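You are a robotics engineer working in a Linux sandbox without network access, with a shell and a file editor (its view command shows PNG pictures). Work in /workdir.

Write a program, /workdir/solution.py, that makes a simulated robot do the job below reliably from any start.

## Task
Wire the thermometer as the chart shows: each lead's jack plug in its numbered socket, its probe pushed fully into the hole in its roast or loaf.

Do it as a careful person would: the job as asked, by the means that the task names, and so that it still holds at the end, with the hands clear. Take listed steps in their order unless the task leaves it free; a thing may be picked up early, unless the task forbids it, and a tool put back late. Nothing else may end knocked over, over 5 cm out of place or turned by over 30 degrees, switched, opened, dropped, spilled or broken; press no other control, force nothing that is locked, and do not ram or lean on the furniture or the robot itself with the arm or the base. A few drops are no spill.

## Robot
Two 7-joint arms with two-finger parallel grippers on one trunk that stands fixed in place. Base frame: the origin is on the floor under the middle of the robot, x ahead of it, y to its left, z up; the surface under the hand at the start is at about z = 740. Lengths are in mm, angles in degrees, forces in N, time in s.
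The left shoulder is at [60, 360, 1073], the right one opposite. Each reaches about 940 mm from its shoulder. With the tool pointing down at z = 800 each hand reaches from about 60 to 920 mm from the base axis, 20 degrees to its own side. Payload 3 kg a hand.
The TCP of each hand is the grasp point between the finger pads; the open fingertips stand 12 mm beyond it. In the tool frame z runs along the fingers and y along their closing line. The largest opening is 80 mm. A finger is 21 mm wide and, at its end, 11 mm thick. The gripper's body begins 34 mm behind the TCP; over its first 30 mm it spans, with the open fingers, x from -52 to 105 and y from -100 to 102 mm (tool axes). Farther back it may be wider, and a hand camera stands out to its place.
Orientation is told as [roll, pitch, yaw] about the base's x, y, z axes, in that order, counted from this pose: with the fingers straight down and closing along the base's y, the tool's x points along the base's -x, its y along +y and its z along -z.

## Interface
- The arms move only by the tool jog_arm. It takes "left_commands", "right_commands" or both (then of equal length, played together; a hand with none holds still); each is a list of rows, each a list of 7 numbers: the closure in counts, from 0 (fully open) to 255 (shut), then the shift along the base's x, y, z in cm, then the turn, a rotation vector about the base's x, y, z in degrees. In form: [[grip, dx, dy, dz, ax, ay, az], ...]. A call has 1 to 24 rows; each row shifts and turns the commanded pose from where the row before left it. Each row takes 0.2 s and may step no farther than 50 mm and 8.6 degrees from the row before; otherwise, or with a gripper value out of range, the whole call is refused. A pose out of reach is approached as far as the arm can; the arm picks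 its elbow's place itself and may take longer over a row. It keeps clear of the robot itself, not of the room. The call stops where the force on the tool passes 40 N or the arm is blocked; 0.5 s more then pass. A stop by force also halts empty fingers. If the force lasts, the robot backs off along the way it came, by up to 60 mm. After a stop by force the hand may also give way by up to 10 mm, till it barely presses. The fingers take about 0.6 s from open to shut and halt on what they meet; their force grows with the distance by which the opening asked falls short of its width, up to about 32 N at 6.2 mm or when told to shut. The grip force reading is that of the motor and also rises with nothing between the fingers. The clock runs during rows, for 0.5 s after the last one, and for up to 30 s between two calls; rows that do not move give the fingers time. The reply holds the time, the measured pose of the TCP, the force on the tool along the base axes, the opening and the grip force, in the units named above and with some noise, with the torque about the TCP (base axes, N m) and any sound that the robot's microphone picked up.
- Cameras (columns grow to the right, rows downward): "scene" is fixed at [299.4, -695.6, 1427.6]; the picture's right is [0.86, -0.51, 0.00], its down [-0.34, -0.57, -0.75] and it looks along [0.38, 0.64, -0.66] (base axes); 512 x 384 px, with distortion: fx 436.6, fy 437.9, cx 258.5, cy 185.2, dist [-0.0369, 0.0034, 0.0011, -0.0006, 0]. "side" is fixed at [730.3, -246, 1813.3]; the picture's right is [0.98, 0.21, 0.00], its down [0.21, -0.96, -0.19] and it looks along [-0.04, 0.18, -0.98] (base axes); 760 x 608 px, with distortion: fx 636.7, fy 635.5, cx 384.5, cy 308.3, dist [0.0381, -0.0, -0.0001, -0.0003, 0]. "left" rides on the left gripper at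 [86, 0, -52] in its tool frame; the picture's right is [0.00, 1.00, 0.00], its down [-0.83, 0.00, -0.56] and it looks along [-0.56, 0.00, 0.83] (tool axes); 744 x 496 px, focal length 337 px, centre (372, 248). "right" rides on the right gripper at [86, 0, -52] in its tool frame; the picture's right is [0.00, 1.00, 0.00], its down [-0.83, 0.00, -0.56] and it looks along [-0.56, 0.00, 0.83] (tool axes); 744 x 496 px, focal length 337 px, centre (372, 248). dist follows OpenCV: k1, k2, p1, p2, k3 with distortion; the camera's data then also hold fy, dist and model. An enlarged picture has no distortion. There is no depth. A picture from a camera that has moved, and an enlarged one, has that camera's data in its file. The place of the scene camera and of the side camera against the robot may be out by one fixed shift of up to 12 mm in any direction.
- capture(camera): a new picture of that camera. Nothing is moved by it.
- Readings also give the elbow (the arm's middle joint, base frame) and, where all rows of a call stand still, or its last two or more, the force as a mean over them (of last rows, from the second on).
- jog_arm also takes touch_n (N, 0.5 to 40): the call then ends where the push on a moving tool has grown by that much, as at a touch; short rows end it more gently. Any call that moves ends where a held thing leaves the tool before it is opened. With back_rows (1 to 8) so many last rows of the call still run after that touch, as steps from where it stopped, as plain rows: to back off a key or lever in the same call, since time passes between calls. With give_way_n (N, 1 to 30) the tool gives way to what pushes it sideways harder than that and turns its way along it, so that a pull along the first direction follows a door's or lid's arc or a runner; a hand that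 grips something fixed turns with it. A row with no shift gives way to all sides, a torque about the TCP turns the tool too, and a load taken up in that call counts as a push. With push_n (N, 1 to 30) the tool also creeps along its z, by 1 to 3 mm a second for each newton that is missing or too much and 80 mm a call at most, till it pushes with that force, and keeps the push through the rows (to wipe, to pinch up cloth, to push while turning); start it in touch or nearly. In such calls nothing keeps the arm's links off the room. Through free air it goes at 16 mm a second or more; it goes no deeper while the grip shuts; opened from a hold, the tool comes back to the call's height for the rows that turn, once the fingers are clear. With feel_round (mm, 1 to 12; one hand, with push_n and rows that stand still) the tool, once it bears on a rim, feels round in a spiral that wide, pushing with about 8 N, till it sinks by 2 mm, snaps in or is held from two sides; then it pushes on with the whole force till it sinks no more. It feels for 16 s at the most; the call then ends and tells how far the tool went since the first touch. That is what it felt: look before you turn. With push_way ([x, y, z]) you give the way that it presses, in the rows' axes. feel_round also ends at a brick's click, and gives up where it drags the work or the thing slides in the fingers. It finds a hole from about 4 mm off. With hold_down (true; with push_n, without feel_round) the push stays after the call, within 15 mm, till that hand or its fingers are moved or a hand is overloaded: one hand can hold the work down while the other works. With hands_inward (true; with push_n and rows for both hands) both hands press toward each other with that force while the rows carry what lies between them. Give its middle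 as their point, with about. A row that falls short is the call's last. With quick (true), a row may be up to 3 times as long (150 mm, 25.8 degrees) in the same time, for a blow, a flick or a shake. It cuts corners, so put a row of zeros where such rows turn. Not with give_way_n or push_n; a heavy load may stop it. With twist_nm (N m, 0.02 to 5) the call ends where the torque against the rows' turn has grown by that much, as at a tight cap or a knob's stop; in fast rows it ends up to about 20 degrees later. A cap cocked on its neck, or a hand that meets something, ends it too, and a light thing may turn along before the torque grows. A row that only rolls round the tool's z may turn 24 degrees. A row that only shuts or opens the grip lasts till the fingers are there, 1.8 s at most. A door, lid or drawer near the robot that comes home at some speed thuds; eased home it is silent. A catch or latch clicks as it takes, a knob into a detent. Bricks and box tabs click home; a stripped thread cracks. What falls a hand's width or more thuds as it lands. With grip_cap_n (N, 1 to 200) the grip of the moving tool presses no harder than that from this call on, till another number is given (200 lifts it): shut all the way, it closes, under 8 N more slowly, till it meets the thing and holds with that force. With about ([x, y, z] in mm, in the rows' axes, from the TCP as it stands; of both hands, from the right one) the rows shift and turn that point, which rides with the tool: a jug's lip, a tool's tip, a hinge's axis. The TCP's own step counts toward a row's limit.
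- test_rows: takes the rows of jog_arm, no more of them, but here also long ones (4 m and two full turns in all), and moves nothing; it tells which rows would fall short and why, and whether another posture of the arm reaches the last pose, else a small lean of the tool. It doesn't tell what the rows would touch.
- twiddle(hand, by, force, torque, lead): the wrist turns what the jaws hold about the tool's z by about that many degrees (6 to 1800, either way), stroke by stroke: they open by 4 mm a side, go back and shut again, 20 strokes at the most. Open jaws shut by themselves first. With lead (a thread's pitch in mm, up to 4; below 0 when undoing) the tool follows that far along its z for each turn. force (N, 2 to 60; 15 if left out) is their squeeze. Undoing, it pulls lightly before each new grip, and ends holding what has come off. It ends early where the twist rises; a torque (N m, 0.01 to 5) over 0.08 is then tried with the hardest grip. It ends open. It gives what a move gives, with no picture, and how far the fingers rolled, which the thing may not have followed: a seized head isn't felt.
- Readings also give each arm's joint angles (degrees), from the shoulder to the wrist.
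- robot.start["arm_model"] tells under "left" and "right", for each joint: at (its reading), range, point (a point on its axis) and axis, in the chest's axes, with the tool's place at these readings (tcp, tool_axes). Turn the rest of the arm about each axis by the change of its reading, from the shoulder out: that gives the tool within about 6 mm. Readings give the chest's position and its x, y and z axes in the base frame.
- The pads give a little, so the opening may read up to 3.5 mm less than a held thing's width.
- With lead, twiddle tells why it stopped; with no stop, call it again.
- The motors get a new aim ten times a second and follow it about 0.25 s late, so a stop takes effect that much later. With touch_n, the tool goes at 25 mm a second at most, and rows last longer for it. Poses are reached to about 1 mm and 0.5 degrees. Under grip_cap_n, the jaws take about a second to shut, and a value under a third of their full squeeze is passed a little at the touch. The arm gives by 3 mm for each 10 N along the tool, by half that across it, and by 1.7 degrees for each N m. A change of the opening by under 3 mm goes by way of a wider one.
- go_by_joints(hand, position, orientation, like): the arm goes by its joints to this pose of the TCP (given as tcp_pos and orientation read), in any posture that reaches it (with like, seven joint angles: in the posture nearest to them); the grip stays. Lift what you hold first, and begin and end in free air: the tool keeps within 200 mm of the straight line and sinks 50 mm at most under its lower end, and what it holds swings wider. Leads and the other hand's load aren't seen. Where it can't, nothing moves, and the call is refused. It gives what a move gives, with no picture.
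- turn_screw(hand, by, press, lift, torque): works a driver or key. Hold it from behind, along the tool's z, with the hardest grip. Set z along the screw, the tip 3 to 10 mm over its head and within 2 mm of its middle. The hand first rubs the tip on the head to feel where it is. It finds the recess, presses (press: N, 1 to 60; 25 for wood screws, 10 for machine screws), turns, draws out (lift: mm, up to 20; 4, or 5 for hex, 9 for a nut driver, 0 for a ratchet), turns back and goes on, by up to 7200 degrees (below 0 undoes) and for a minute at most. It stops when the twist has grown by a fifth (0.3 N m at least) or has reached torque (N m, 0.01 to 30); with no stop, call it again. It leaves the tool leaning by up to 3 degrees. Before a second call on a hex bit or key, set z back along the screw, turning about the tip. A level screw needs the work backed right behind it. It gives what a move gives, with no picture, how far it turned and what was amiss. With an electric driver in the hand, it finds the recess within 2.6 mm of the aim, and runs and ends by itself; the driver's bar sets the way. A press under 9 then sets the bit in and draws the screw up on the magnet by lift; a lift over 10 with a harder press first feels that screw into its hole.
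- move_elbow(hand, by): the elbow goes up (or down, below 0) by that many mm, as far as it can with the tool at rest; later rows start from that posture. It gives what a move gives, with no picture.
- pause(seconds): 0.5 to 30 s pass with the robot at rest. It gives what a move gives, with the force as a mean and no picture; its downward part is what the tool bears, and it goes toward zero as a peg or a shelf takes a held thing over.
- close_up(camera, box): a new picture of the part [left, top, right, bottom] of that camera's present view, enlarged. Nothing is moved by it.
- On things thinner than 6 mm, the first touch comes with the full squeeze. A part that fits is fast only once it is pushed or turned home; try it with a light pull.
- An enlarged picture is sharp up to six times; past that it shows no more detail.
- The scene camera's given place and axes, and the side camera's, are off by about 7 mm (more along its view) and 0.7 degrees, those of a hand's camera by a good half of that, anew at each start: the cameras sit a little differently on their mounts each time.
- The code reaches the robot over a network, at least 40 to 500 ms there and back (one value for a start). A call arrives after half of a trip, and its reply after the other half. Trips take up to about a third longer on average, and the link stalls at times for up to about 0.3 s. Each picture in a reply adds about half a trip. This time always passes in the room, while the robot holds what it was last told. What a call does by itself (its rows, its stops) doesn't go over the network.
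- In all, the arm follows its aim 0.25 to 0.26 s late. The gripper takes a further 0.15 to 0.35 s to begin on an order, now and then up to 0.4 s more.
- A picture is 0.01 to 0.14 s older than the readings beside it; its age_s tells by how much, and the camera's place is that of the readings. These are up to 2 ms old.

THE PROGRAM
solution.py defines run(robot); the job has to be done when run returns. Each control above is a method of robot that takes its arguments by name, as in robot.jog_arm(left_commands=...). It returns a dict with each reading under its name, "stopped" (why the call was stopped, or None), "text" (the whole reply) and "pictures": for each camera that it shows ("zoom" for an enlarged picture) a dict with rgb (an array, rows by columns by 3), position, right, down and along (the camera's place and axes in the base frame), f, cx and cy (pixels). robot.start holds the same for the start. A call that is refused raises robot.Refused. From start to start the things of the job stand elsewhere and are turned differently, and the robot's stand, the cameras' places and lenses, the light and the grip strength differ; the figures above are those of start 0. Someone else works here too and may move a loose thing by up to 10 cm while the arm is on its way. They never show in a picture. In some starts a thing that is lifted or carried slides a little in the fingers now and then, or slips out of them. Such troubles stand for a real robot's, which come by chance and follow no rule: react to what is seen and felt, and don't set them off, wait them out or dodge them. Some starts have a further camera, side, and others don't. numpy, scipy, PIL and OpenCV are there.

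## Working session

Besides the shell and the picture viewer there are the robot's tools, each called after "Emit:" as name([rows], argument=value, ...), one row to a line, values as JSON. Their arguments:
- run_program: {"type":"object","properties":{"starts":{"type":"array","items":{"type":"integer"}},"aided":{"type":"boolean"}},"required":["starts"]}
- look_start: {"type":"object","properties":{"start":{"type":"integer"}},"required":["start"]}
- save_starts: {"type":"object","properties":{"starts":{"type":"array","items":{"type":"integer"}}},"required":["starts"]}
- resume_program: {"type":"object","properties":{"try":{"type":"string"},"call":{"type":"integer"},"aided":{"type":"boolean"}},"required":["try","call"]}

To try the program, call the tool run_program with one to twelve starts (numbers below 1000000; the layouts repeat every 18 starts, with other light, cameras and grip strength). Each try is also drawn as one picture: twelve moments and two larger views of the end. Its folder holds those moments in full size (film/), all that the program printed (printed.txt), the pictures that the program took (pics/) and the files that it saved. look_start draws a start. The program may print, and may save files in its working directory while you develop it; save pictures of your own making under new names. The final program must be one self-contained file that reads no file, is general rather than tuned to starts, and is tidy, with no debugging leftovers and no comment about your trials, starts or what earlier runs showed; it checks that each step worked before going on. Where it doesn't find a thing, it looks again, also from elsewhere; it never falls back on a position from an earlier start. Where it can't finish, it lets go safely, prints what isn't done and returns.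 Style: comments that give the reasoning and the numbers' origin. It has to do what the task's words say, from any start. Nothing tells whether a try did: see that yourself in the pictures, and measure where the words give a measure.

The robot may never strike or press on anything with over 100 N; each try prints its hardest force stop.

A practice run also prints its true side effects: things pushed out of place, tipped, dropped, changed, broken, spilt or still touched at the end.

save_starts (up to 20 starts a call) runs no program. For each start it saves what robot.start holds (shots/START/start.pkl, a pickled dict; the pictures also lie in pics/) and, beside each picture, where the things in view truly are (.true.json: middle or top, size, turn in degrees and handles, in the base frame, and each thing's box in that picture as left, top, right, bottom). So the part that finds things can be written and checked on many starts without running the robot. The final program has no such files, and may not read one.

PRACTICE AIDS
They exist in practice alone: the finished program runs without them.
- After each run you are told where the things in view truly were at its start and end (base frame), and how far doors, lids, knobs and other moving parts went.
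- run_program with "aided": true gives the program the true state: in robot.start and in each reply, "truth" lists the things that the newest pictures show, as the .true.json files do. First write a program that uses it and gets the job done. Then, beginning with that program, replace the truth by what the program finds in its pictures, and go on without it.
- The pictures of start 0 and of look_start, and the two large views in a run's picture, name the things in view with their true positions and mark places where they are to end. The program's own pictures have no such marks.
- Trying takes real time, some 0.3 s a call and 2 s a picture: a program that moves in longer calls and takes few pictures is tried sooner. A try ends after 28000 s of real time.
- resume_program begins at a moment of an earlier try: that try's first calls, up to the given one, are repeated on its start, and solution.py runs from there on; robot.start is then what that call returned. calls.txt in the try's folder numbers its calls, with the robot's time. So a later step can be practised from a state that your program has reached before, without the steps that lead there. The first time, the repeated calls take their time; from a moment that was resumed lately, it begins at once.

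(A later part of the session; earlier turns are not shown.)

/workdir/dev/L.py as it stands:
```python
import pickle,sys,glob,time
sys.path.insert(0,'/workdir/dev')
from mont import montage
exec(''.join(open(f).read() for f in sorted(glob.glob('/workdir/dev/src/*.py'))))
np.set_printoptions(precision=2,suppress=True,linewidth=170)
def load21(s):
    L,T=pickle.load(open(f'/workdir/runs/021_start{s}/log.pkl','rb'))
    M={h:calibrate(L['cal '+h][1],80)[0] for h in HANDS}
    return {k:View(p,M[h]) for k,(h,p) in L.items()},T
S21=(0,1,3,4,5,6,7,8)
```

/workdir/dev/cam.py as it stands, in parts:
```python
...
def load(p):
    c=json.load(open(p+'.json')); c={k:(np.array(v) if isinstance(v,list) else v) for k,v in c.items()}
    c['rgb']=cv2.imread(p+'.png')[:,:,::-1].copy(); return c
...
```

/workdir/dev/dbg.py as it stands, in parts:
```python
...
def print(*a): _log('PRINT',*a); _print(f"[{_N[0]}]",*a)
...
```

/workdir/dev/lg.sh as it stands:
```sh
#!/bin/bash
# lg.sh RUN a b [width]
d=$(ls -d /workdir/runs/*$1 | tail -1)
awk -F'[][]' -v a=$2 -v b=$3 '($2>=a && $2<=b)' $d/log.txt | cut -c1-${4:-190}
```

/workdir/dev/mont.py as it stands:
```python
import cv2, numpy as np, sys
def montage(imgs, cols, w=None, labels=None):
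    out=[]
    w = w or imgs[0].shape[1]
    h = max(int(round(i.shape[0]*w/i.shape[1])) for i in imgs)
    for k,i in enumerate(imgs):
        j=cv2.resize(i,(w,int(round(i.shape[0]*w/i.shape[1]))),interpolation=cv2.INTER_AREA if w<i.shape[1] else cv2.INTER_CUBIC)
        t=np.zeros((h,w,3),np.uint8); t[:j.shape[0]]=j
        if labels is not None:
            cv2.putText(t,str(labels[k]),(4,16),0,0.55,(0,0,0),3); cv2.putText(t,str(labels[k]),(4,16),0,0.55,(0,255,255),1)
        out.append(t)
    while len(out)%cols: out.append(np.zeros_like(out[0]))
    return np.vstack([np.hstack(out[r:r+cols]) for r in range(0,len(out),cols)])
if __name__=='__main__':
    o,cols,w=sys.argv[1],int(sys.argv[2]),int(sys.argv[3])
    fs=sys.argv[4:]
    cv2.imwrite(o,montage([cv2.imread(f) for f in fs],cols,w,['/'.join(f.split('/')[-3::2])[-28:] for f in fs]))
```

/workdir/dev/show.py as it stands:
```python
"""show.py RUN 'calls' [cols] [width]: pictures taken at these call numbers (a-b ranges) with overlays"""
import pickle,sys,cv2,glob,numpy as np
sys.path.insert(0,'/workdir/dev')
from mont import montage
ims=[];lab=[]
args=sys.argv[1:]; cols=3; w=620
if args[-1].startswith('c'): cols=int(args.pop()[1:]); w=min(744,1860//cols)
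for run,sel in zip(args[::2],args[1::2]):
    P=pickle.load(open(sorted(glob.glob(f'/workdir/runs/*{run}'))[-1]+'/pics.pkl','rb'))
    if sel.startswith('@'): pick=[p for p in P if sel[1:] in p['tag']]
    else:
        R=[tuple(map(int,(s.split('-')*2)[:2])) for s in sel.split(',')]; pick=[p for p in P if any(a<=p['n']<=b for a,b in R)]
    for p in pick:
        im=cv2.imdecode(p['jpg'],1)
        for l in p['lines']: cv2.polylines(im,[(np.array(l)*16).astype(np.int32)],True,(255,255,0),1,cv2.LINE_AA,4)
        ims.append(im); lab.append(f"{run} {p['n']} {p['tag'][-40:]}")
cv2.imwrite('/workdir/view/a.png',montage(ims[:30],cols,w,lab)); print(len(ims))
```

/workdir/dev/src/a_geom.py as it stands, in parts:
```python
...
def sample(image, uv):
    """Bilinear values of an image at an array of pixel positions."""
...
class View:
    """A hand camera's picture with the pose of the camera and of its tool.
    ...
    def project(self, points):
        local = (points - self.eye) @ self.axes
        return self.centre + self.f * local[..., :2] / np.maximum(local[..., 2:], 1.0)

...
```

View /workdir/start0/pics/000_side.png

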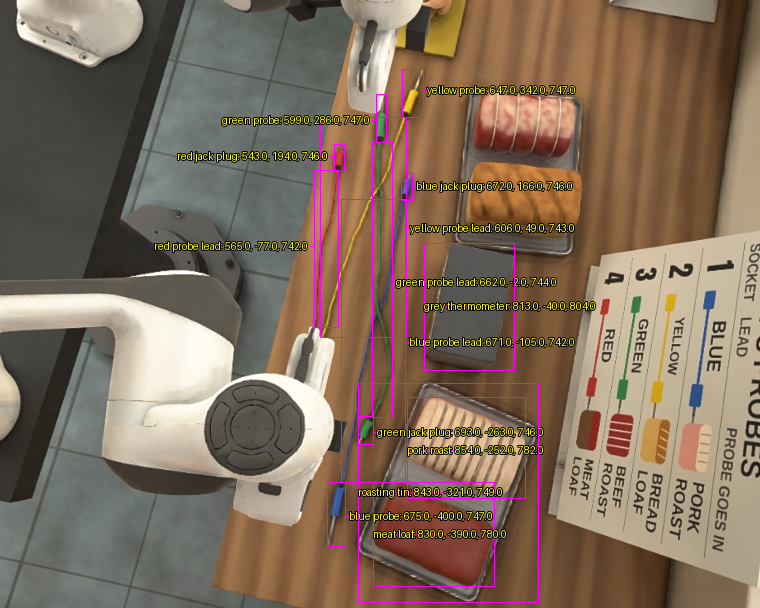

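```bash
cd /workdir && cat > dev/ortho.py <<'EOF'
"""ortho.py RUN idx,idx.. [RUN idx..]: top-down mosaics of the survey picture pairs"""
import pickle,sys,cv2,glob,numpy as np
sys.path.insert(0,'/workdir/dev')
from L import *
def views_of(run,tag='survey'):
    P=pickle.load(open(sorted(glob.glob(f'/workdir/runs/*{run}'))[-1]+'/pics.pkl','rb'))
    out=[]
    for p in P:
        if tag in p['tag']:
            v=View.__new__(View); v.__dict__.update(p['cam']); v.rgb=np.ascontiguousarray(cv2.imdecode(p['jpg'],1)[:,:,::-1]); v.n=p['n']; out.append(v)
    return [out[i:i+2] for i in range(0,len(out)-1,2)]
def mosaic(views,z=744,res=1.0):
    y0=np.mean([v.eye[1] for v in views])
    xs=np.arange(830,470,-res); ys=np.arange(y0+520,y0-520,-res)
    pts=np.stack(np.meshgrid(xs,ys,[z],indexing='ij'),-1)[:,:,0]
    near=np.argmin([np.abs(pts[...,1]-v.eye[1]) for v in views],0)
    ims=[sample(v.rgb,v.project(pts)) for v in views]
    im=np.where(near[...,None]==0,ims[0],ims[1])
    return np.ascontiguousarray(im[:,:,::-1]),(lambda p:np.stack([(y0+520-p[...,1])/res,(830-p[...,0])/res],-1))
if __name__=='__main__':
    ims=[];lab=[]
    a=sys.argv[1:]
    for run,sel in zip(a[::2],a[1::2]):
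        V=views_of(run)
        for i in (range(len(V)) if sel=='all' else map(int,sel.split(','))):
            if i<len(V): ims.append(mosaic(V[i])[0]); lab.append(f'{run} #{i} call {V[i][0].n}')
    cv2.imwrite('/workdir/view/a.png',montage(ims,2,930,lab)); print(len(ims))
EOF
python3 dev/ortho.py 023_start4 0,2,4,29 023_start5 0,3,6,20 023_start1 0,8
```

```text
10
```

View /workdir/view/a.png

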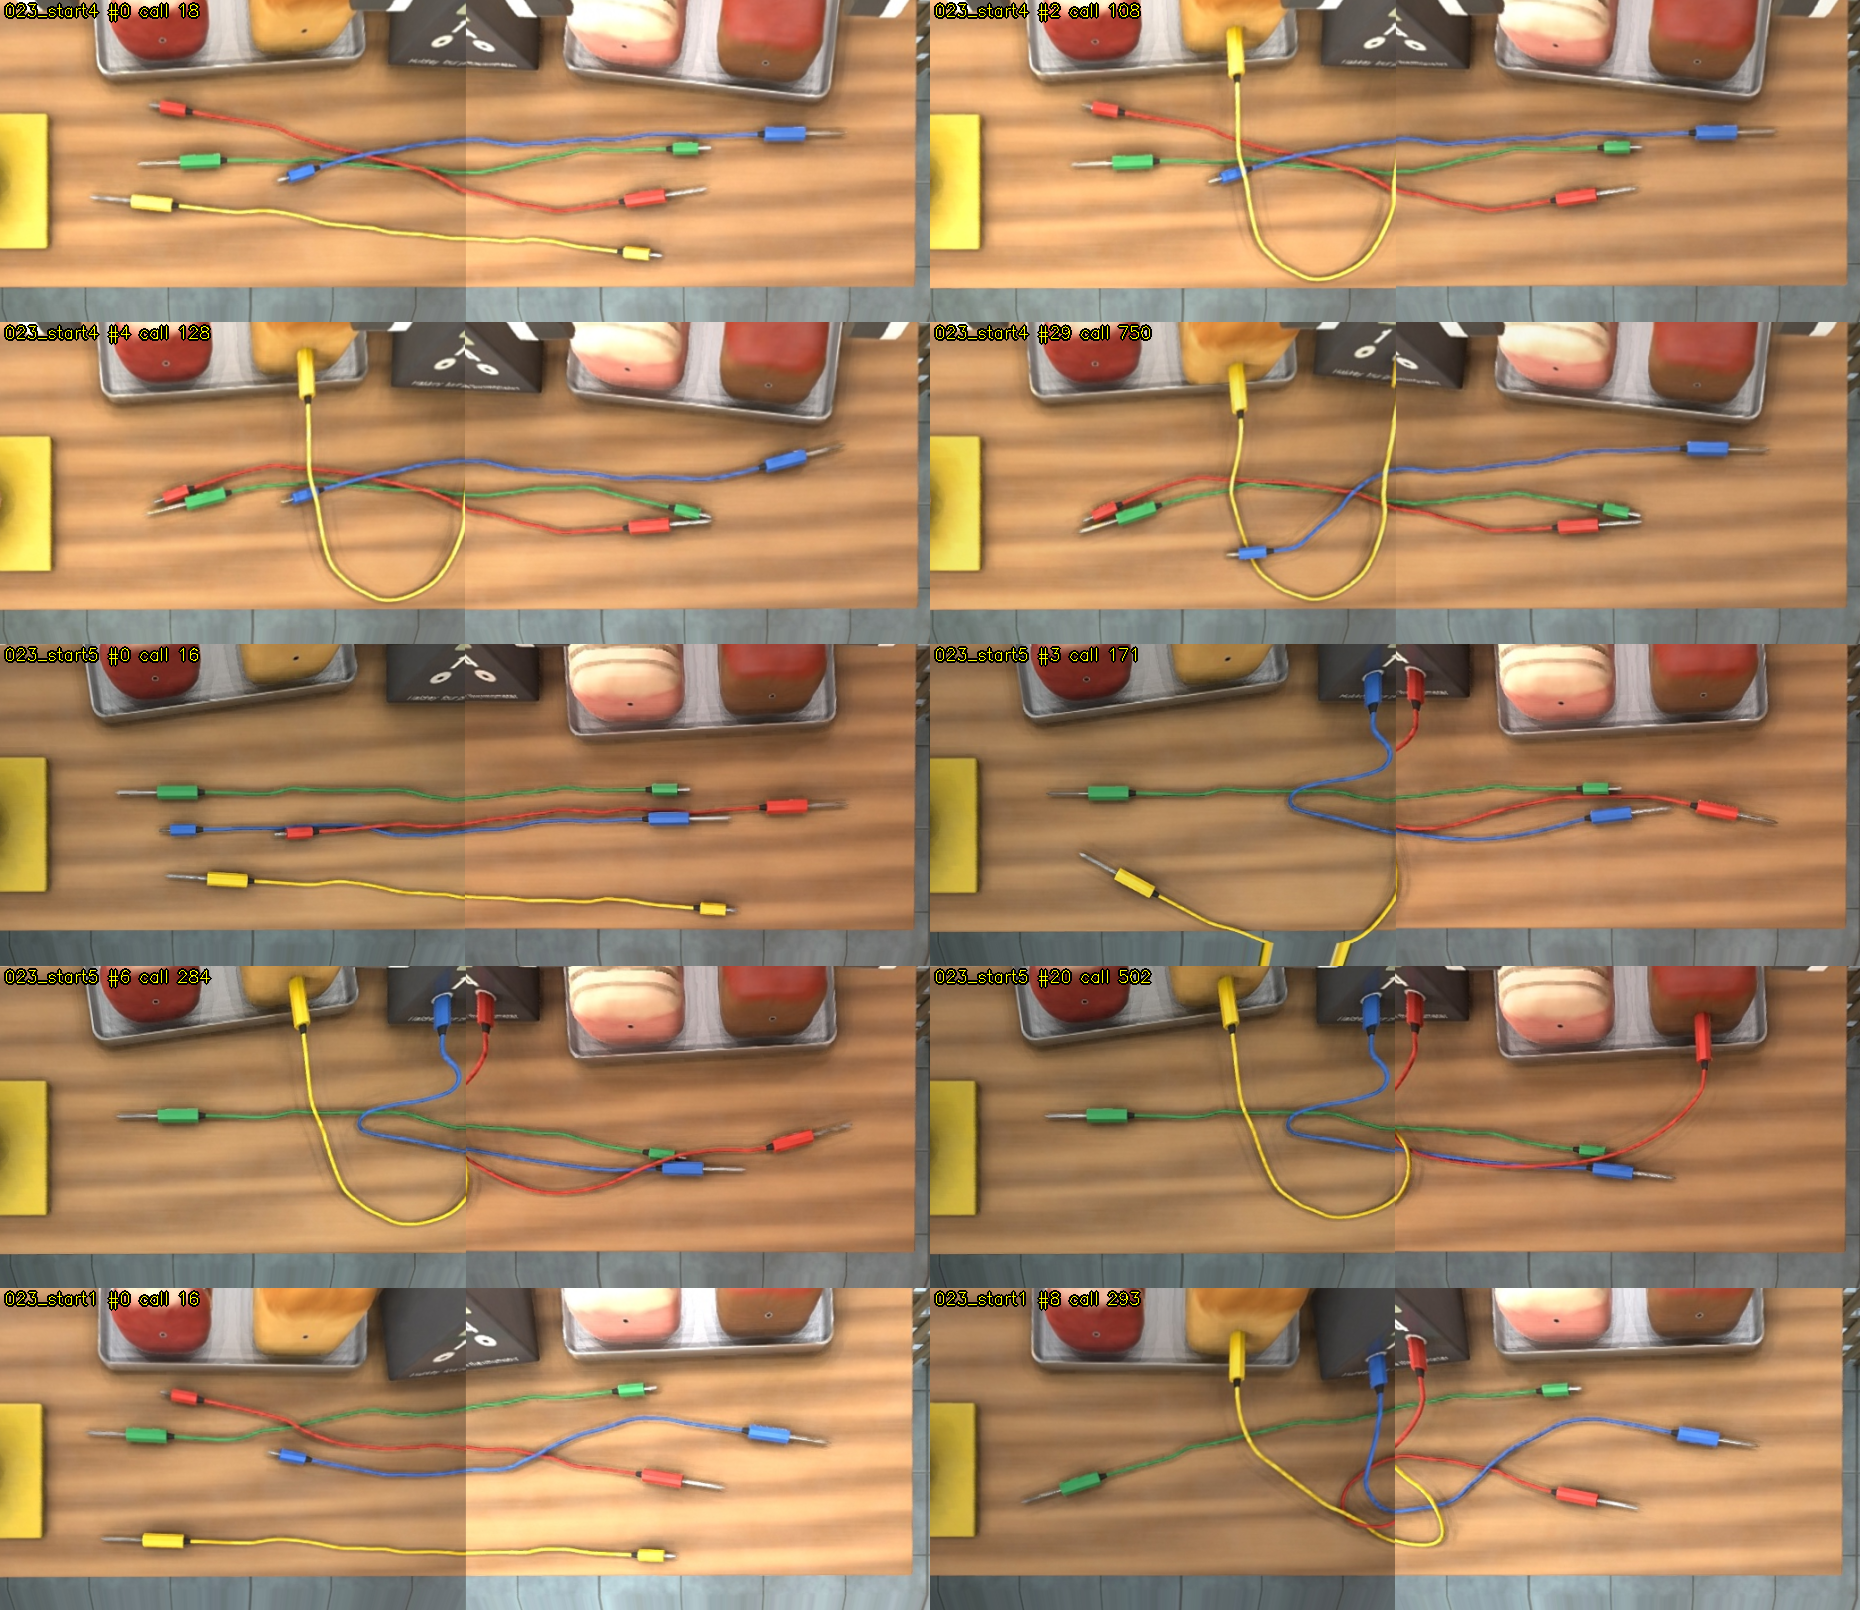

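```bash
cd /workdir && cat dev/x2.py && cat runs/024_start0/log.txt | cut -c1-220 | head -40; cat runs/023_start*/printed.txt | sed 's/^\[[0-9]*\] //' | sed 's/^[a-z]* //' | sort | uniq -c | sort -rn
```

```text
def run(robot):
    _STATE['key']='blue jack plug'
    h=Hand(robot,'left',dict(robot.start)); h.grip=255
    way=[1.0,0,0]; Z=[np.zeros(6)]
    h.force()
    for n in (2.5,3.5,4.5):
        for _ in range(2):
            try: r=h.play(Z*6,push_n=n,push_way=way,give_way_n=1)
            except robot.Refused as e: print(e); return
            h.force()
    print(r['text'][:600])
[1] force l 4 g 255 [0 0 0] -> [729.6 15.7 800.4] [0 -20 0] F [-1.4 0.3 -0.2] w 10.9 T [739 17 789] 88
[2] l 6 g 255 [0 0 0] push_=2.5 give_=1 -> [729.9 15.4 800.2] [0 -20 0] F [-2.1 1 -0.1] w 10.9 T [739 16 789] 89
[3] force l 4 g 255 [0 0 0] -> [729.9 15.4 800.2] [0 -20 0] F [-2.7 1.4 -0.1] w 10.9 T [739 16 789] 89
[4] l 6 g 255 [0 0 0] push_=2.5 give_=1 -> [729.9 15.7 800.2] [0 -21 0] F [-2.3 -0.8 -0.4] w 10.9 T [739 16 789] 89
[5] force l 4 g 255 [0 0 0] -> [729.9 15.7 800.2] [0 -21 0] F [-2.5 -1 -0.3] w 10.9 T [739 16 789] 89
[6] l 6 g 255 [0 0 0] push_=3.5 give_=1 -> [730.1 15.5 800.1] [0 -21 0] F [-4.1 0.3 -0.1] w 10.9 T [740 16 789] 89
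[7] force l 4 g 255 [0 0 0] -> [730.1 15.5 800.1] [0 -21 0] F [-4.5 1 0.3] w 10.9 T [740 16 789] 89
[8] l 6 g 255 [0 0 0] push_=3.5 give_=1 -> [730 15.6 800.1] [0 -21 0] F [-3.3 0.4 -0.2] w 10.9 T [739 16 789] 89
[9] force l 4 g 255 [0 0 0] -> [729.9 15.6 800.1] [0 -20 0] F [-1.6 -0.1 -0.2] w 10.9 T [739 16 789] 89
[10] l 6 g 255 [0 0 0] push_=4.5 give_=1 -> [731.4 17 799 ] [0 -21 0] F [-4.3 0.3 0 ] w 10.9 T [740 17 789] 89
[11] force l 4 g 255 [0 0 0] -> [731.4 17 799 ] [0 -21 0] F [-4.1 0.4 -0.1] w 10.9 T [740 17 789] 89
[12] l 6 g 255 [0 0 0] push_=4.5 give_=1 -> [730.2 17.2 798.4] [-2 -20 -1] F [-4.5 0.6 -0.2] w 10.9 T [740 16 789] 88
[13] force l 4 g 255 [0 0 0] -> [730.2 17.2 798.4] [-2 -20 -1] F [-6.1 0.8 0.3] w 10.9 T [740 16 789] 88
[13] PRINT time: 96.2
left_tcp_pos: [730.2, 17.2, 798.4]
left_orientation: [-1.7, -20.2, -0.8]
left_wrist_force: [-6.0, 1.8, 0.8]
left_mean force: [-4.45, 0.58, -0.19]
left_torque: [0.12, -0.23, 0.07]
left_gripper_width: 10.9
left_finger_force: 32.2
left_joint angles: [35.9, 50.9, -9.6, 90.1, -2.9, 21.1, 32.5]
left_elbow: [308.4, 198.5, 1211.8]
right_tcp_pos: [642.2, -318.4, 1000.2]
right_orientation: [-0.3, 11.5, -0.6]
right_wrist_force: [-0.5, 0.5, 0.4]
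right_mean force: [-0.01, -0.06, 0.06]
right_torque: [0.01, 0.01, 0.02]
right_gripper_width: 79.9
right_finger_force: 0.1
right_joint angles: [1.4, 16.
     39 plug: it is not where it was seen
     22 plug: a finger landed on something
     19 plug: no hand reaches both it and its place
     13 probe: a finger landed on something
     11 probe: it could not be lined up
      7 plug: the thermometer's face was not met
      6 probe: the needle did not find the hole
      3 Not done: green plug, green probe
      2 plug: the pin did not find the socket
      2 plug: it did not snap home
      1 probe: its place is not where it was seen
      1 plug: its place is not where it was seen
      1 plug: it could not be lined up
      1 Not done: blue probe, green plug, green probe
      1 Not done: blue plug, blue probe, green plug, green probe, red plug, red probe
      1 All four leads are wired.
```

```bash
cd /workdir && dev/lg.sh 023_start5 17 66 200
```

```text
[17] LOOSE blue plug [622 323] 91 0.00 0.00 0; blue probe [635 -220] -89 0.13 0.00 0; yellow plug [534 -269] -94 0.00 0.00 0; yellow probe [567 275] 87 0.00 0.00 0; green plug [667 -216] -88 0.16 0.01
[17] CHOOSE yellow plug [534.5 -268.9 746.5] -94 False
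[18] test []
[19] grasp r 15 g 194 [-108.6 9 -100.6] [-27 -26 -91] -> [535.4 -258.4 898.3] [0 -22 -94] F [0.2 -0.2 -1 ] w 19.3 T [532 -272 746] 90
[20] grasp>lower r 24 g 194 [-0.3 -0.6 -98.3] touch=6 -> [534.7 -259.2 799.8] [0 -22 -94] F [-0 0.3 -0.1] w 19.3 T [532 -272 746] 90
[21] fit yellow plug [531.8 -267.1 747 ] yaw -93.6 up -0.5 q 0.80 tool [12.4 -1.3 52.3] lean 22.4 err [-1.9 -0.5 1 ] 90
[22] grasp r 11 g 194 [-1.4 2.1 -31.2] touch=6 -> [535.3 -260 769.3] [0 -22 -94] F [0.1 0.1 -0 ] w 19.3 T [532 -272 746] 90
[23] fit yellow plug [531.7 -269.1 745.8] yaw -93.8 up 0.5 q 0.97 tool [-1.4 -1.8 25.7] lean 21.6 err [0.1 -0.5 -0.2] 90
[24] grasp r 3 g 194 [-1.8 -0.8 -0.1] touch=6 -> [532.6 -261.3 769.9] [0 -22 -94] F [0.4 0.2 -0.1] w 19.3 T [532 -272 746] 90
[25] fit yellow plug [531.4 -269.8 745.9] yaw -93.8 up 0.5 q 0.98 tool [-0.2 0.7 25.3] lean 21.6 err [0.8 -0.7 -0 ] 90
[26] grasp>touch_down r 16 g 194 [0 0 -19] touch=3 -> [532.7 -258 755.5] [0 -22 -94] F [1 0 0.2] w 19.3 row 15 changed by as much as was asked; the comm T [532 -272 746] 90
[27] grasp r 1 g 194 [0 0 0.5] -> [532.8 -258 755.5] [0 -22 -94] F [0.5 0.6 -0.2] w 19.3 T [532 -272 746] 90
[28] grasp>open_to r 2 g 255 [0 0 0] -> [532.8 -258 755.7] [0 -22 -94] F [0.3 -0.2 0.2] w 10.8 T [531 -272 746] 91
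[29] carry r 5 g 255 [0 0 59.3] touch=8 -> [532.8 -258.8 815.3] [0 -22 -94] F [-0.2 0.5 -0.7] w 10.8 T [532 -271 806] 91
[30] fit yellow plug [531 -269.1 804.6] yaw -94.6 up 2.0 q 0.98 tool [-7.7 -0.1 13.4] lean 20.0 err [1.2 -1.2 -1.3] 91
[31] carry r 1 g 255 [0 0.8 -0.3] touch=8 -> [532.9 -258.7 815.1] [0 -22 -94] F [-0.3 -0.1 -0.4] w 10.8 T [532 -271 806] 91
[32] carry r 17 g 255 [75.1 288.7 -0.1] [2 2 95] touch=8 -> [607.2 32.4 816.2] [0 -20 1] F [0.2 0.4 0.2] w 10.8 T [619 33 806] 90
[33] carry r 7 g 255 [86.5 -2.2 -23.6] [0 0 0] touch=8 -> [693.3 28.9 789.7] [0 -20 1] F [-0.9 -0.2 0.1] w 10.8 T [706 29 781] 89
[34] __init__>force r 4 g 255 [0 0 0] -> [693.4 28.8 789.9] [0 -20 1] F [-0 0 0.1] w 10.8 T [706 29 781] 89
[35] fit yellow plug [703.6 28.7 780.1] yaw 0.7 up -0.4 q 1.00 tool [-6.7 -0.1 12.7] lean 20.2 err [0.6 -0.2 -1 ] 89
[35] circ [764.2 28.7 786.5] yaw 0.2 q 1.00
[35] off [32.6 -0.5 6.7] twist [0 -0.4 -0.5]
[36] plug_in>line_up r 12 g 255 [18.6 -0.4 2.2] touch=4 -> [711.7 28.1 794 ] [0 -20 1] F [0.2 -0.2 -0.3] w 10.8 T [724 28 784] 89
[37] fit yellow plug [722.1 28.8 783.5] yaw 0.8 up -0.6 q 0.98 tool [-7 0 13] lean 20.3 err [1.1 0.9 -0.5] 89
[37] circ [764.4 29.4 787.2] yaw 0.0 q 1.00
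[37] off [14.3 0.2 4 ] twist [0.1 -0.6 -0.8]
[38] fit yellow plug [722.1 28.8 783.6] yaw 0.8 up -0.6 q 0.98 tool [-7 0 13] lean 20.4 err [1.1 0.9 -0.5] 89
[38] circ [764.4 29.5 787.2] yaw -0.0 q 1.00
[38] off [14.3 0.3 3.9] twist [0.1 -0.6 -0.8]
[39] plug_in>line_up r 6 g 255 [7.3 0.2 -0.6] touch=4 -> [719.6 28.2 792.7] [0 -20 1] F [-0 0.3 0.1] w 10.8 T [732 30 783] 89
[40] fit yellow plug [729.5 30.7 783.1] yaw 1.0 up -0.6 q 1.00 tool [-6.8 -0 12.8] lean 20.4 err [0.5 0.7 0.1] 89
[40] circ [764.4 29.9 788.3] yaw -0.1 q 1.00
[40] off [6.9 -1.2 5.5] twist [0 -0.6 -1 ]
[41] plug_in>feel r 23 g 255 [15.9 0.1 0 ] touch=2.5 -> [725.1 30.1 792.6] [0 -20 1] F [-0.7 0.2 0.2] w 10.8 row 12 changed by as much as was asked; the comm T [738 30 783] 89
[42] plug_in r 2 g 255 [-3 -0 0] -> [723.5 30.3 793.4] [0 -20 1] F [0.1 0.4 -0.9] w 10.8 T [736 30 784] 89
[43] fit yellow plug [733.8 30 784.5] yaw 0.9 up -0.4 q 1.00 tool [-7 -0 12.9] lean 20.2 err [0.8 0 0.5] 89
[43] circ [764.3 28.7 788.5] yaw -0.1 q 1.00
[43] off [2.6 -1.6 4.2] twist [0 -0.4 -1 ]
[44] plug_in>line_up r 5 g 255 [-0 -1.6 4.2] touch=4 -> [723.5 28.9 796.7] [0 -20 1] F [-0.1 -0.1 -0.6] w 10.8 T [735 29 787] 89
[45] fit yellow plug [733.3 29.5 786.1] yaw 0.9 up -0.4 q 1.00 tool [-7 -0 12.9] lean 20.1 err [1.3 0.5 -0.9] 89
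[45] circ [764.3 29.3 786.7] yaw -0.0 q 1.00
[45] off [3.1 -0.6 0.8] twist [0.1 -0.4 -0.9]
[46] plug_in>feel r 16 g 255 [10.6 0 0 ] touch=2.5 -> [727.5 29.2 796.2] [0 -20 1] F [-0.6 0.2 0.9] w 10.8 row 8 changed by as much as was asked; the comma T [739 29 787] 89
[47] fit yellow plug [736.6 29.5 786.4] yaw 0.7 up -0.6 q 1.00 tool [-6.8 -0.1 12.9] lean 20.5 err [0.6 0.5 -0.6] 89
[47] circ [764.2 29.4 787.1] yaw -0.1 q 1.00
[47] off [-0.4 -0.4 1 ] twist [0.1 -0.6 -0.8]
[48] plug_in r 8 g 255 [-0 -0.6 1.5] push_=2 -> [728.6 29 797.4] [0 -20 1] F [-0.7 -0.8 0.4] w 10.8 T [741 29 788] 89
[49] plug_in>feel r 8 g 255 [5.5 0 0 ] touch=2.5 -> [729.1 29 797.4] [0 -20 1] F [-0.6 -0.5 -0.7] w 10.8 row 3 changed by as much as was asked; the comma T [742 29 788] 89
[50] plug_in>make_room r 4 g 255 [0 0 0] grip_=2 -> [729.1 29 797.4] [0 -20 1] F [-0.1 -0.3 0.1] w 11.7 T [742 29 788] 89
[51] plug_in>make_room r 14 g 255 [0 0 0] [0 -12 0] -> [728 29.8 796.5] [0 -32 1] F [0.2 -0.9 0.1] w 11.4 T [741 29 788] 91
[52] plug_in>make_room r 4 g 255 [0 0 0] grip_=200 -> [728 29.7 796.5] [0 -32 1] F [-0 -0.6 -0.2] w 11.1 T [741 29 788] 91
[53] plug_in>push_home r 8 g 255 [2 0 0] -> [727.6 28.5 796.3] [0 -32 1] F [-2.4 0.6 -0.3] w 11.1 T [742 29 788] 91
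[54] plug_in>push_home r 8 g 255 [2 0 0] -> [732.2 27.6 796 ] [0 -32 1] F [-1.1 1.1 1.6] w 11.1 T [745 29 787] 91
[55] plug_in>push_home r 2 g 255 [-0 0.4 0.5] -> [732.2 27.6 796 ] [0 -32 1] F [0.6 0.7 0.6] w 11.1 T [745 29 787] 91
[56] plug_in>push_home r 8 g 255 [2 0 0] -> [732.5 27.7 796.2] [0 -32 1] F [-3.3 -0.7 -0.7] w 11.1 T [746 29 788] 91
[57] plug_in>push_home r 8 g 255 [2 0 0] -> [733.2 29.6 797.4] [0 -32 1] F [-6 -0.8 1.6] w 11.1 T [747 29 788] 91
[58] plug_in>push_home r 2 g 255 [0 -0.3 0.5] -> [733.3 29.5 797.5] [0 -32 1] F [-6.9 0.1 -0.3] w 11.1 T [747 29 788] 91
[59] plug_in>push_home r 8 g 255 [2 0 0] -> [734.2 28 796.9] [0 -32 1] F [-6 -1.5 0.2] w 11.1 T [749 29 788] 91
[60] plug_in>push_home r 8 g 255 [2 0 0] -> [736.1 28.9 797.8] [0 -31 1] F [-6 -0.2 -1.1] w 11.1 snap T [751 29 788] 91
[61] open_to r 2 g 188 [0 0 0] -> [736.1 28.8 797.7] [0 -31 1] F [0 0 0.1] w 20.9 T [751 29 788] 91
[62] r 5 g 188 [-20 0 40] -> [719.6 28.9 839 ] [0 -32 1] F [0.3 0.2 0.4] w 20.9 T [751 29 788] 91
[63] withdraw r 5 g 188 [-10 0 61] -> [706.2 26.8 898.7] [0 -32 1] F [0.9 0.2 -0.4] w 20.9 T [751 29 788] 91
[64] park>aim_camera r 11 g 0 [-62.9 -295.2 102.6] [-1 44 -1] -> [647 -267.4 999.6] [0 12 0] F [-0.7 -0.7 0.1] w 79.9 T [751 29 788] 91
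[66] LOOSE blue plug [622 323] 91 0.00 0.00 0; blue probe [636 -220] -89 0.13 0.00 0; yellow probe [564 301] 64 0.00 0.00 0; green plug [668 -215] -89 0.15 0.01 0; green probe [664 329] 91 0.00 0.00 0
[66] CHOOSE blue plug [622.4 323 745.9] 91 False
```

```bash
cd /workdir && grep -n "CHOOSE\|PRINT" runs/023_start0/log.txt | cut -c1-110 | head -40; python3 dev/show.py 023_start0 '@measure' c4 >/dev/null; python3 - <<'EOF'
import pickle
P=pickle.load(open('/workdir/runs/023_start0/pics.pkl','rb'))
print([(p['n'],p['fits'][0][0][0]+p['fits'][0][1][1]) for p in P if 'measure' in p['tag'] and p.get('fits')])
EOF
```

```text
18:[17] CHOOSE blue plug [672.3 162.5 746 ] 91 False
96:[70] PRINT blue plug: the pin did not find the socket
101:[75] CHOOSE red plug [545 190.6 746.5] 95 False
159:[121] CHOOSE yellow plug [569.4 -216.1 746.1] -98 True
214:[164] CHOOSE yellow probe [646.7 321.5 748.4] 88 False
289:[214] PRINT yellow probe: the needle did not find the hole
294:[219] CHOOSE red probe [584.3 -334.9 748.9] -76 False
367:[267] PRINT red probe: the needle did not find the hole
372:[272] CHOOSE blue plug [673.4 165.6 746.4] 67 False
431:[319] CHOOSE yellow probe [643 320.7 748.4] 82 False
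485:[363] CHOOSE green plug [684.3 -261.6 746.4] -73 rake [701.7 -261.6 755 ] 33 True
495:[373] CHOOSE green plug [657.7 -269.4 746.3] -84 True
553:[419] CHOOSE green probe [546.1 243.1 747.2] 39 True
633:[470] PRINT green probe: it could not be lined up
638:[475] CHOOSE blue probe [698.7 -155 747.3] -79 rake [703.7 -118 755 ] 85 False
648:[485] CHOOSE blue probe [627.2 -154.2 747.1] -78 rake [645.5 -154.2 755 ] 26 False
658:[495] CHOOSE blue probe [605.4 -161.9 747.5] -93 False
709:[536] CHOOSE red probe [582.4 -330.7 748.9] -65 False
771:[578] PRINT red probe: its place is not where it was seen
776:[583] CHOOSE green probe [546.3 243.3 747.5] 38 True
858:[635] PRINT green probe: it could not be lined up
863:[640] CHOOSE red probe [580.4 -332.3 748.7] -58 False
911:[679] CHOOSE green probe [548.4 243.5 747.8] 36 True
998:[734] PRINT green probe: it could not be lined up
1003:[739] CHOOSE green probe [549.3 246.4 746.8] 30 True
1098:[798] PRINT green probe: it could not be lined up
1103:[803] CHOOSE green probe [549.2 245.9 747.4] 30 True
1181:[853] PRINT green probe: it could not be lined up
1186:[858] CHOOSE green probe [546.5 250 747 ] 29 True
1275:[915] PRINT green probe: it could not be lined up
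1280:[920] CHOOSE green probe [547.3 251.2 747 ] 28 True
1364:[974] PRINT green probe: it could not be lined up
1369:[979] CHOOSE green probe [547.9 252.2 747.8] 27 True
1448:[1029] PRINT green probe: it could not be lined up
1453:[1034] CHOOSE green probe [546.4 251.7 747.1] 26 True
1532:[1085] PRINT green probe: it could not be lined up
1537:[1090] CHOOSE green probe [546.2 253.2 747.7] 25 True
1618:[1142] PRINT green probe: it could not be lined up
1623:[1147] CHOOSE green probe [549.1 257.9 748 ] 26 True
1686:[1191] PRINT green probe: the needle did not find the hole
[(35, 'bl'), (37, 'bl'), (38, 'bl'), (40, 'bl'), (43, 'bl'), (45, 'bl'), (47, 'bl'), (50, 'bl'), (53, 'bl'), (56, 'bl'), (59, 'bl'), (62, 'bl'), (94, 'rl'), (96, 'rl'), (97, 'rl'), (99, 'rl'), (102, 'rl'), (104, 'rl'), (139, 'yl'), (141, 'yl'), (142, 'yl'), (144, 'yl'), (147, 'yl'), (149, 'yl'), (182, 'yr'), (184, 'yr'), (185, 'yr'), (187, 'yr'), (190, 'yr'), (192, 'yr'), (194, 'yr'), (196, 'yr'), (199, 'yr'), (201, 'yr'), (204, 'yr'), (206, 'yr'), (235, 'rr'), (237, 'rr'), (239, 'rr'), (240, 'rr'), (242, 'rr'), (245, 'rr'), (248, 'rr'), (250, 'rr'), (252, 'rr'), (254, 'rr'), (257, 'rr'), (259, 'rr'), (290, 'bl'), (292, 'bl'), (293, 'bl'), (295, 'bl'), (298, 'bl'), (300, 'bl'), (336, 'yr'), (338, 'yr'), (339, 'yr'), (341, 'yr'), (343, 'yr'), (392, 'gl'), (394, 'gl'), (395, 'gl'), (397, 'gl'), (400, 'gl'), (402, 'gl'), (438, 'gr'), (440, 'gr'), (441, 'gr'), (443, 'gr'), (445, 'gr'), (447, 'gr'), (449, 'gr'), (451, 'gr'), (453, 'gr'), (455, 'gr'), (457, 'gr'), (459, 'gr'), (461, 'gr'), (463, 'gr'), (512, 'br'), (514, 'br'), (515, 'br'), (517, 'br'), (519, 'br'), (553, 'rr'), (555, 'rr'), (556, 'rr'), (558, 'rr'), (560, 'rr'), (562, 'rr'), (564, 'rr'), (566, 'rr'), (568, 'rr'), (570, 'rr'), (572, 'rr'), (601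, 'gr'), (603, 'gr'), (605, 'gr'), (606, 'gr'), (608, 'gr'), (610, 'gr'), (612, 'gr'), (614, 'gr'), (616, 'gr'), (618, 'gr'), (620, 'gr'), (622, 'gr'), (624, 'gr'), (626, 'gr'), (628, 'gr'), (657, 'rr'), (659, 'rr'), (660, 'rr'), (662, 'rr'), (665, 'rr'), (697, 'gr'), (699, 'gr'), (700, 'gr'), (702, 'gr'), (705, 'gr'), (707, 'gr'), (709, 'gr'), (711, 'gr'), (713, 'gr'), (715, 'gr'), (717, 'gr'), (719, 'gr'), (721, 'gr'), (723, 'gr'), (725, 'gr'), (727, 'gr'), (757, 'gr'), (759, 'gr'), (760, 'gr'), (762, 'gr'), (764, 'gr'), (767, 'gr'), (769, 'gr'), (771, 'gr'), (773, 'gr'), (775, 'gr'), (777, 'gr'), (779, 'gr'), (781, 'gr'), (783, 'gr'), (785, 'gr'), (787, 'gr'), (789, 'gr'), (791, 'gr'), (821, 'gr'), (823, 'gr'), (824, 'gr'), (826, 'gr'), (828, 'gr'), (830, 'gr'), (832, 'gr'), (834, 'gr'), (836, 'gr'), (838, 'gr'), (840, 'gr'), (842, 'gr'), (844, 'gr'), (846, 'gr'), (877, 'gr'), (879, 'gr'), (880, 'gr'), (882, 'gr'), (884, 'gr'), (887, 'gr'), (890, 'gr'), (892, 'gr'), (894, 'gr'), (896, 'gr'), (898, 'gr'), (900, 'gr'), (902, 'gr'), (904, 'gr'), (906, 'gr'), (908, 'gr'), (939, 'gr'), (941, 'gr'), (942, 'gr'), (944, 'gr'), (947, 'gr'), (949, 'gr'), (951, 'gr'), (953, 'gr'), (955, 'gr'), (957, 'gr'), (959, 'gr'), (961, 'gr'), (963, 'gr'), (965, 'gr'), (967, 'gr'), (997, 'gr'), (999, 'gr'), (1000, 'gr'), (1002, 'gr'), (1004, 'gr'), (1006, 'gr'), (1008, 'gr'), (1010, 'gr'), (1012, 'gr'), (1014, 'gr'), (1016, 'gr'), (1018, 'gr'), (1020, 'gr'), (1022, 'gr'), (1053, 'gr'), (1055, 'gr'), (1056, 'gr'), (1058, 'gr'), (1060, 'gr'), (1062, 'gr'), (1064, 'gr'), (1066, 'gr'), (1068, 'gr'), (1070, 'gr'), (1072, 'gr'), (1074, 'gr'), (1076, 'gr'), (1078, 'gr'), (1108, 'gr'), (1110, 'gr'), (1111, 'gr'), (1113, 'gr'), (1115, 'gr'), (1117, 'gr'), (1119, 'gr'), (1121, 'gr'), (1123, 'gr'), (1125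, 'gr'), (1127, 'gr'), (1129, 'gr'), (1131, 'gr'), (1133, 'gr'), (1135, 'gr'), (1165, 'gr'), (1167, 'gr'), (1168, 'gr'), (1170, 'gr'), (1173, 'gr'), (1176, 'gr'), (1178, 'gr'), (1181, 'gr'), (1183, 'gr'), (1215, 'gr'), (1217, 'gr'), (1218, 'gr'), (1220, 'gr'), (1222, 'gr'), (1224, 'gr'), (1227, 'gr'), (1229, 'gr'), (1231, 'gr'), (1234, 'gr'), (1236, 'gr'), (1239, 'gr'), (1241, 'gr'), (1273, 'gr'), (1275, 'gr'), (1276, 'gr'), (1278, 'gr'), (1281, 'gr')]
```

```bash
cd /workdir && python3 dev/show.py 023_start0 '392,397,402,438,443,447,451,455,459' c3; dev/lg.sh 023_start0 436 463 150 | grep -v "fit"
```

```text
9
[436] carry l 5 g 255 [38.1 3.3 -23.6] [0 0 0] touch=8 -> [657 286.7 791.2] [0 -16 5] F [-0.1 0.7 0 ] w 12.9 T [687 288 781] 89
[437] __init__>force l 4 g 255 [0 0 0] -> [656.9 286.5 791.1] [0 -16 5] F [-0.2 0 -0.1] w 12.9 T [686 288 781] 89
[438] circ [769.5 295.2 783.4] yaw 5.4 q 1.00
[438] off [30.6 -1.4 3.3] twist [0 0.1 0 ]
[439] probe_in>line_up l 9 g 255 [12.7 -0.2 0.3] touch=4 -> [668.9 286.5 792.3] [0 -16 5] F [-0.1 -0.3 0.1] w 12.9 T [698 288 782] 89
[440] circ [769.4 294.7 784.5] yaw 5.4 q 1.00
[440] off [17.4 -0.4 3.1] twist [0.1 0.2 -0.1]
[441] circ [769.4 294.7 784.5] yaw 5.4 q 1.00
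[441] off [17.2 -0.4 3.2] twist [0.1 0.2 -0.1]
[442] probe_in>line_up l 8 g 255 [10.2 0.5 3.2] touch=4 -> [679 286.2 795.2] [0 -16 5] F [-0 0 -0.3] w 12.9 T [709 288 784] 89
[443] circ [769.3 295 783 ] yaw 5.4 q 1.00
[443] off [7.4 0.6 0.1] twist [0 0.1 0.2]
[444] probe_in l 24 g 255 [23.3 2.2 0 ] touch=3 -> [703.2 290.2 794.1] [0 -16 5] F [0.1 0.3 0.3] w 12.9 row 24 changed by as much as was asked; the co
[445] circ [769.7 290.2 782.6] yaw 5.4 q 0.56
[445] off [-17.4 -4.6 -2.1] twist [0.1 0.4 0.1]
[446] probe_in l 4 g 255 [-10 -0.9 0 ] -> [694.3 288 795.8] [0 -16 5] F [0.5 -0.1 -0.4] w 12.9 T [723 290 785] 89
[447] circ [786.1 290.3 778.6] yaw 5.4 q 0.90
[447] off [9 -4.9 -5.9] twist [0.1 0.2 0.1]
[448] probe_in>line_up l 6 g 255 [2.5 -4.7 -5.9] touch=4 -> [693.3 286.5 794.2] [0 -16 5] F [-0.9 0.7 -1.1] w 12.9 row 3 changed by as much as was ask
[449] circ [786 291.2 778.1] yaw 5.4 q 0.73
[449] off [10.5 -5.3 -6.3] twist [-0 1 -0.5]
[450] probe_in>line_up l 7 g 255 [4 -5 -6.3] touch=4 -> [695.7 287.1 794.2] [0 -16 5] F [-0.2 1 -0.1] w 12.9 row 3 changed by as much as was asked; th
[451] circ [786 292.2 778.3] yaw 5.4 q 0.75
[451] off [9.7 -5 -6.6] twist [-0 1.3 -0.5]
[452] probe_in>line_up l 7 g 255 [3.2 -4.8 -6.6] touch=4 -> [695.5 286.6 793.8] [0 -16 6] F [0 1.5 0 ] w 12.9 row 3 changed by as much as was asked; t
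[453] circ [786.1 291.8 778 ] yaw 5.4 q 0.77
[453] off [9.8 -4.9 -6.5] twist [-0.2 1.5 -0.6]
[454] probe_in>line_up l 6 g 255 [3.4 -3.7 -4.4] [0 1 -1] touch=4 -> [695.7 287.4 794.3] [0 -15 5] F [0 0 0.8] w 12.9 row 3 changed by as much as was 
[455] circ [786.2 291.1 776.7] yaw 5.4 q 0.72
[455] off [9 -5.1 -6.1] twist [-0.2 1 -0.2]
[456] probe_in>line_up l 7 g 255 [2.5 -4.9 -6.1] touch=4 -> [695.9 287.4 794.1] [0 -15 5] F [-0.7 -0.2 1.2] w 12.6 row 3 changed by as much as was ask
[457] circ [786.3 291 776.5] yaw 5.4 q 0.78
[457] off [8.9 -5.1 -6.3] twist [-0.2 1.1 -0.1]
[458] probe_in>line_up l 7 g 255 [2.4 -4.9 -6.3] touch=4 -> [695.8 287.3 793 ] [0 -15 5] F [-0.8 1.7 -1.2] w 12.7 row 3 changed by as much as was aske
[459] circ [786.2 291.4 777.7] yaw 5.4 q 0.63
[459] off [8.5 -5 -6.7] twist [-0.3 2.2 -0.1]
[460] probe_in>line_up l 6 g 255 [2.4 -4.6 -3.6] [0 2 0] touch=4 -> [695 286.7 793.7] [0 -15 5] F [1.1 0.7 -0.1] w 12.7 row 3 changed by as much as wa
[461] circ [786.2 290.9 776.7] yaw 5.4 q 0.60
[461] off [11.3 -5 -7.4] twist [0.1 1.3 -0.4]
[462] probe_in>line_up l 7 g 255 [4.8 -4.6 -7.4] touch=4 -> [694.2 287.4 792.9] [0 -14 5] F [-0.4 1.7 0.9] w 12.6 row 2 changed by as much as was aske
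[463] circ [786.2 291 779.2] yaw 5.4 q 0.55
[463] off [11.2 -5.1 -7 ] twist [-0.2 1.2 0 ]
```

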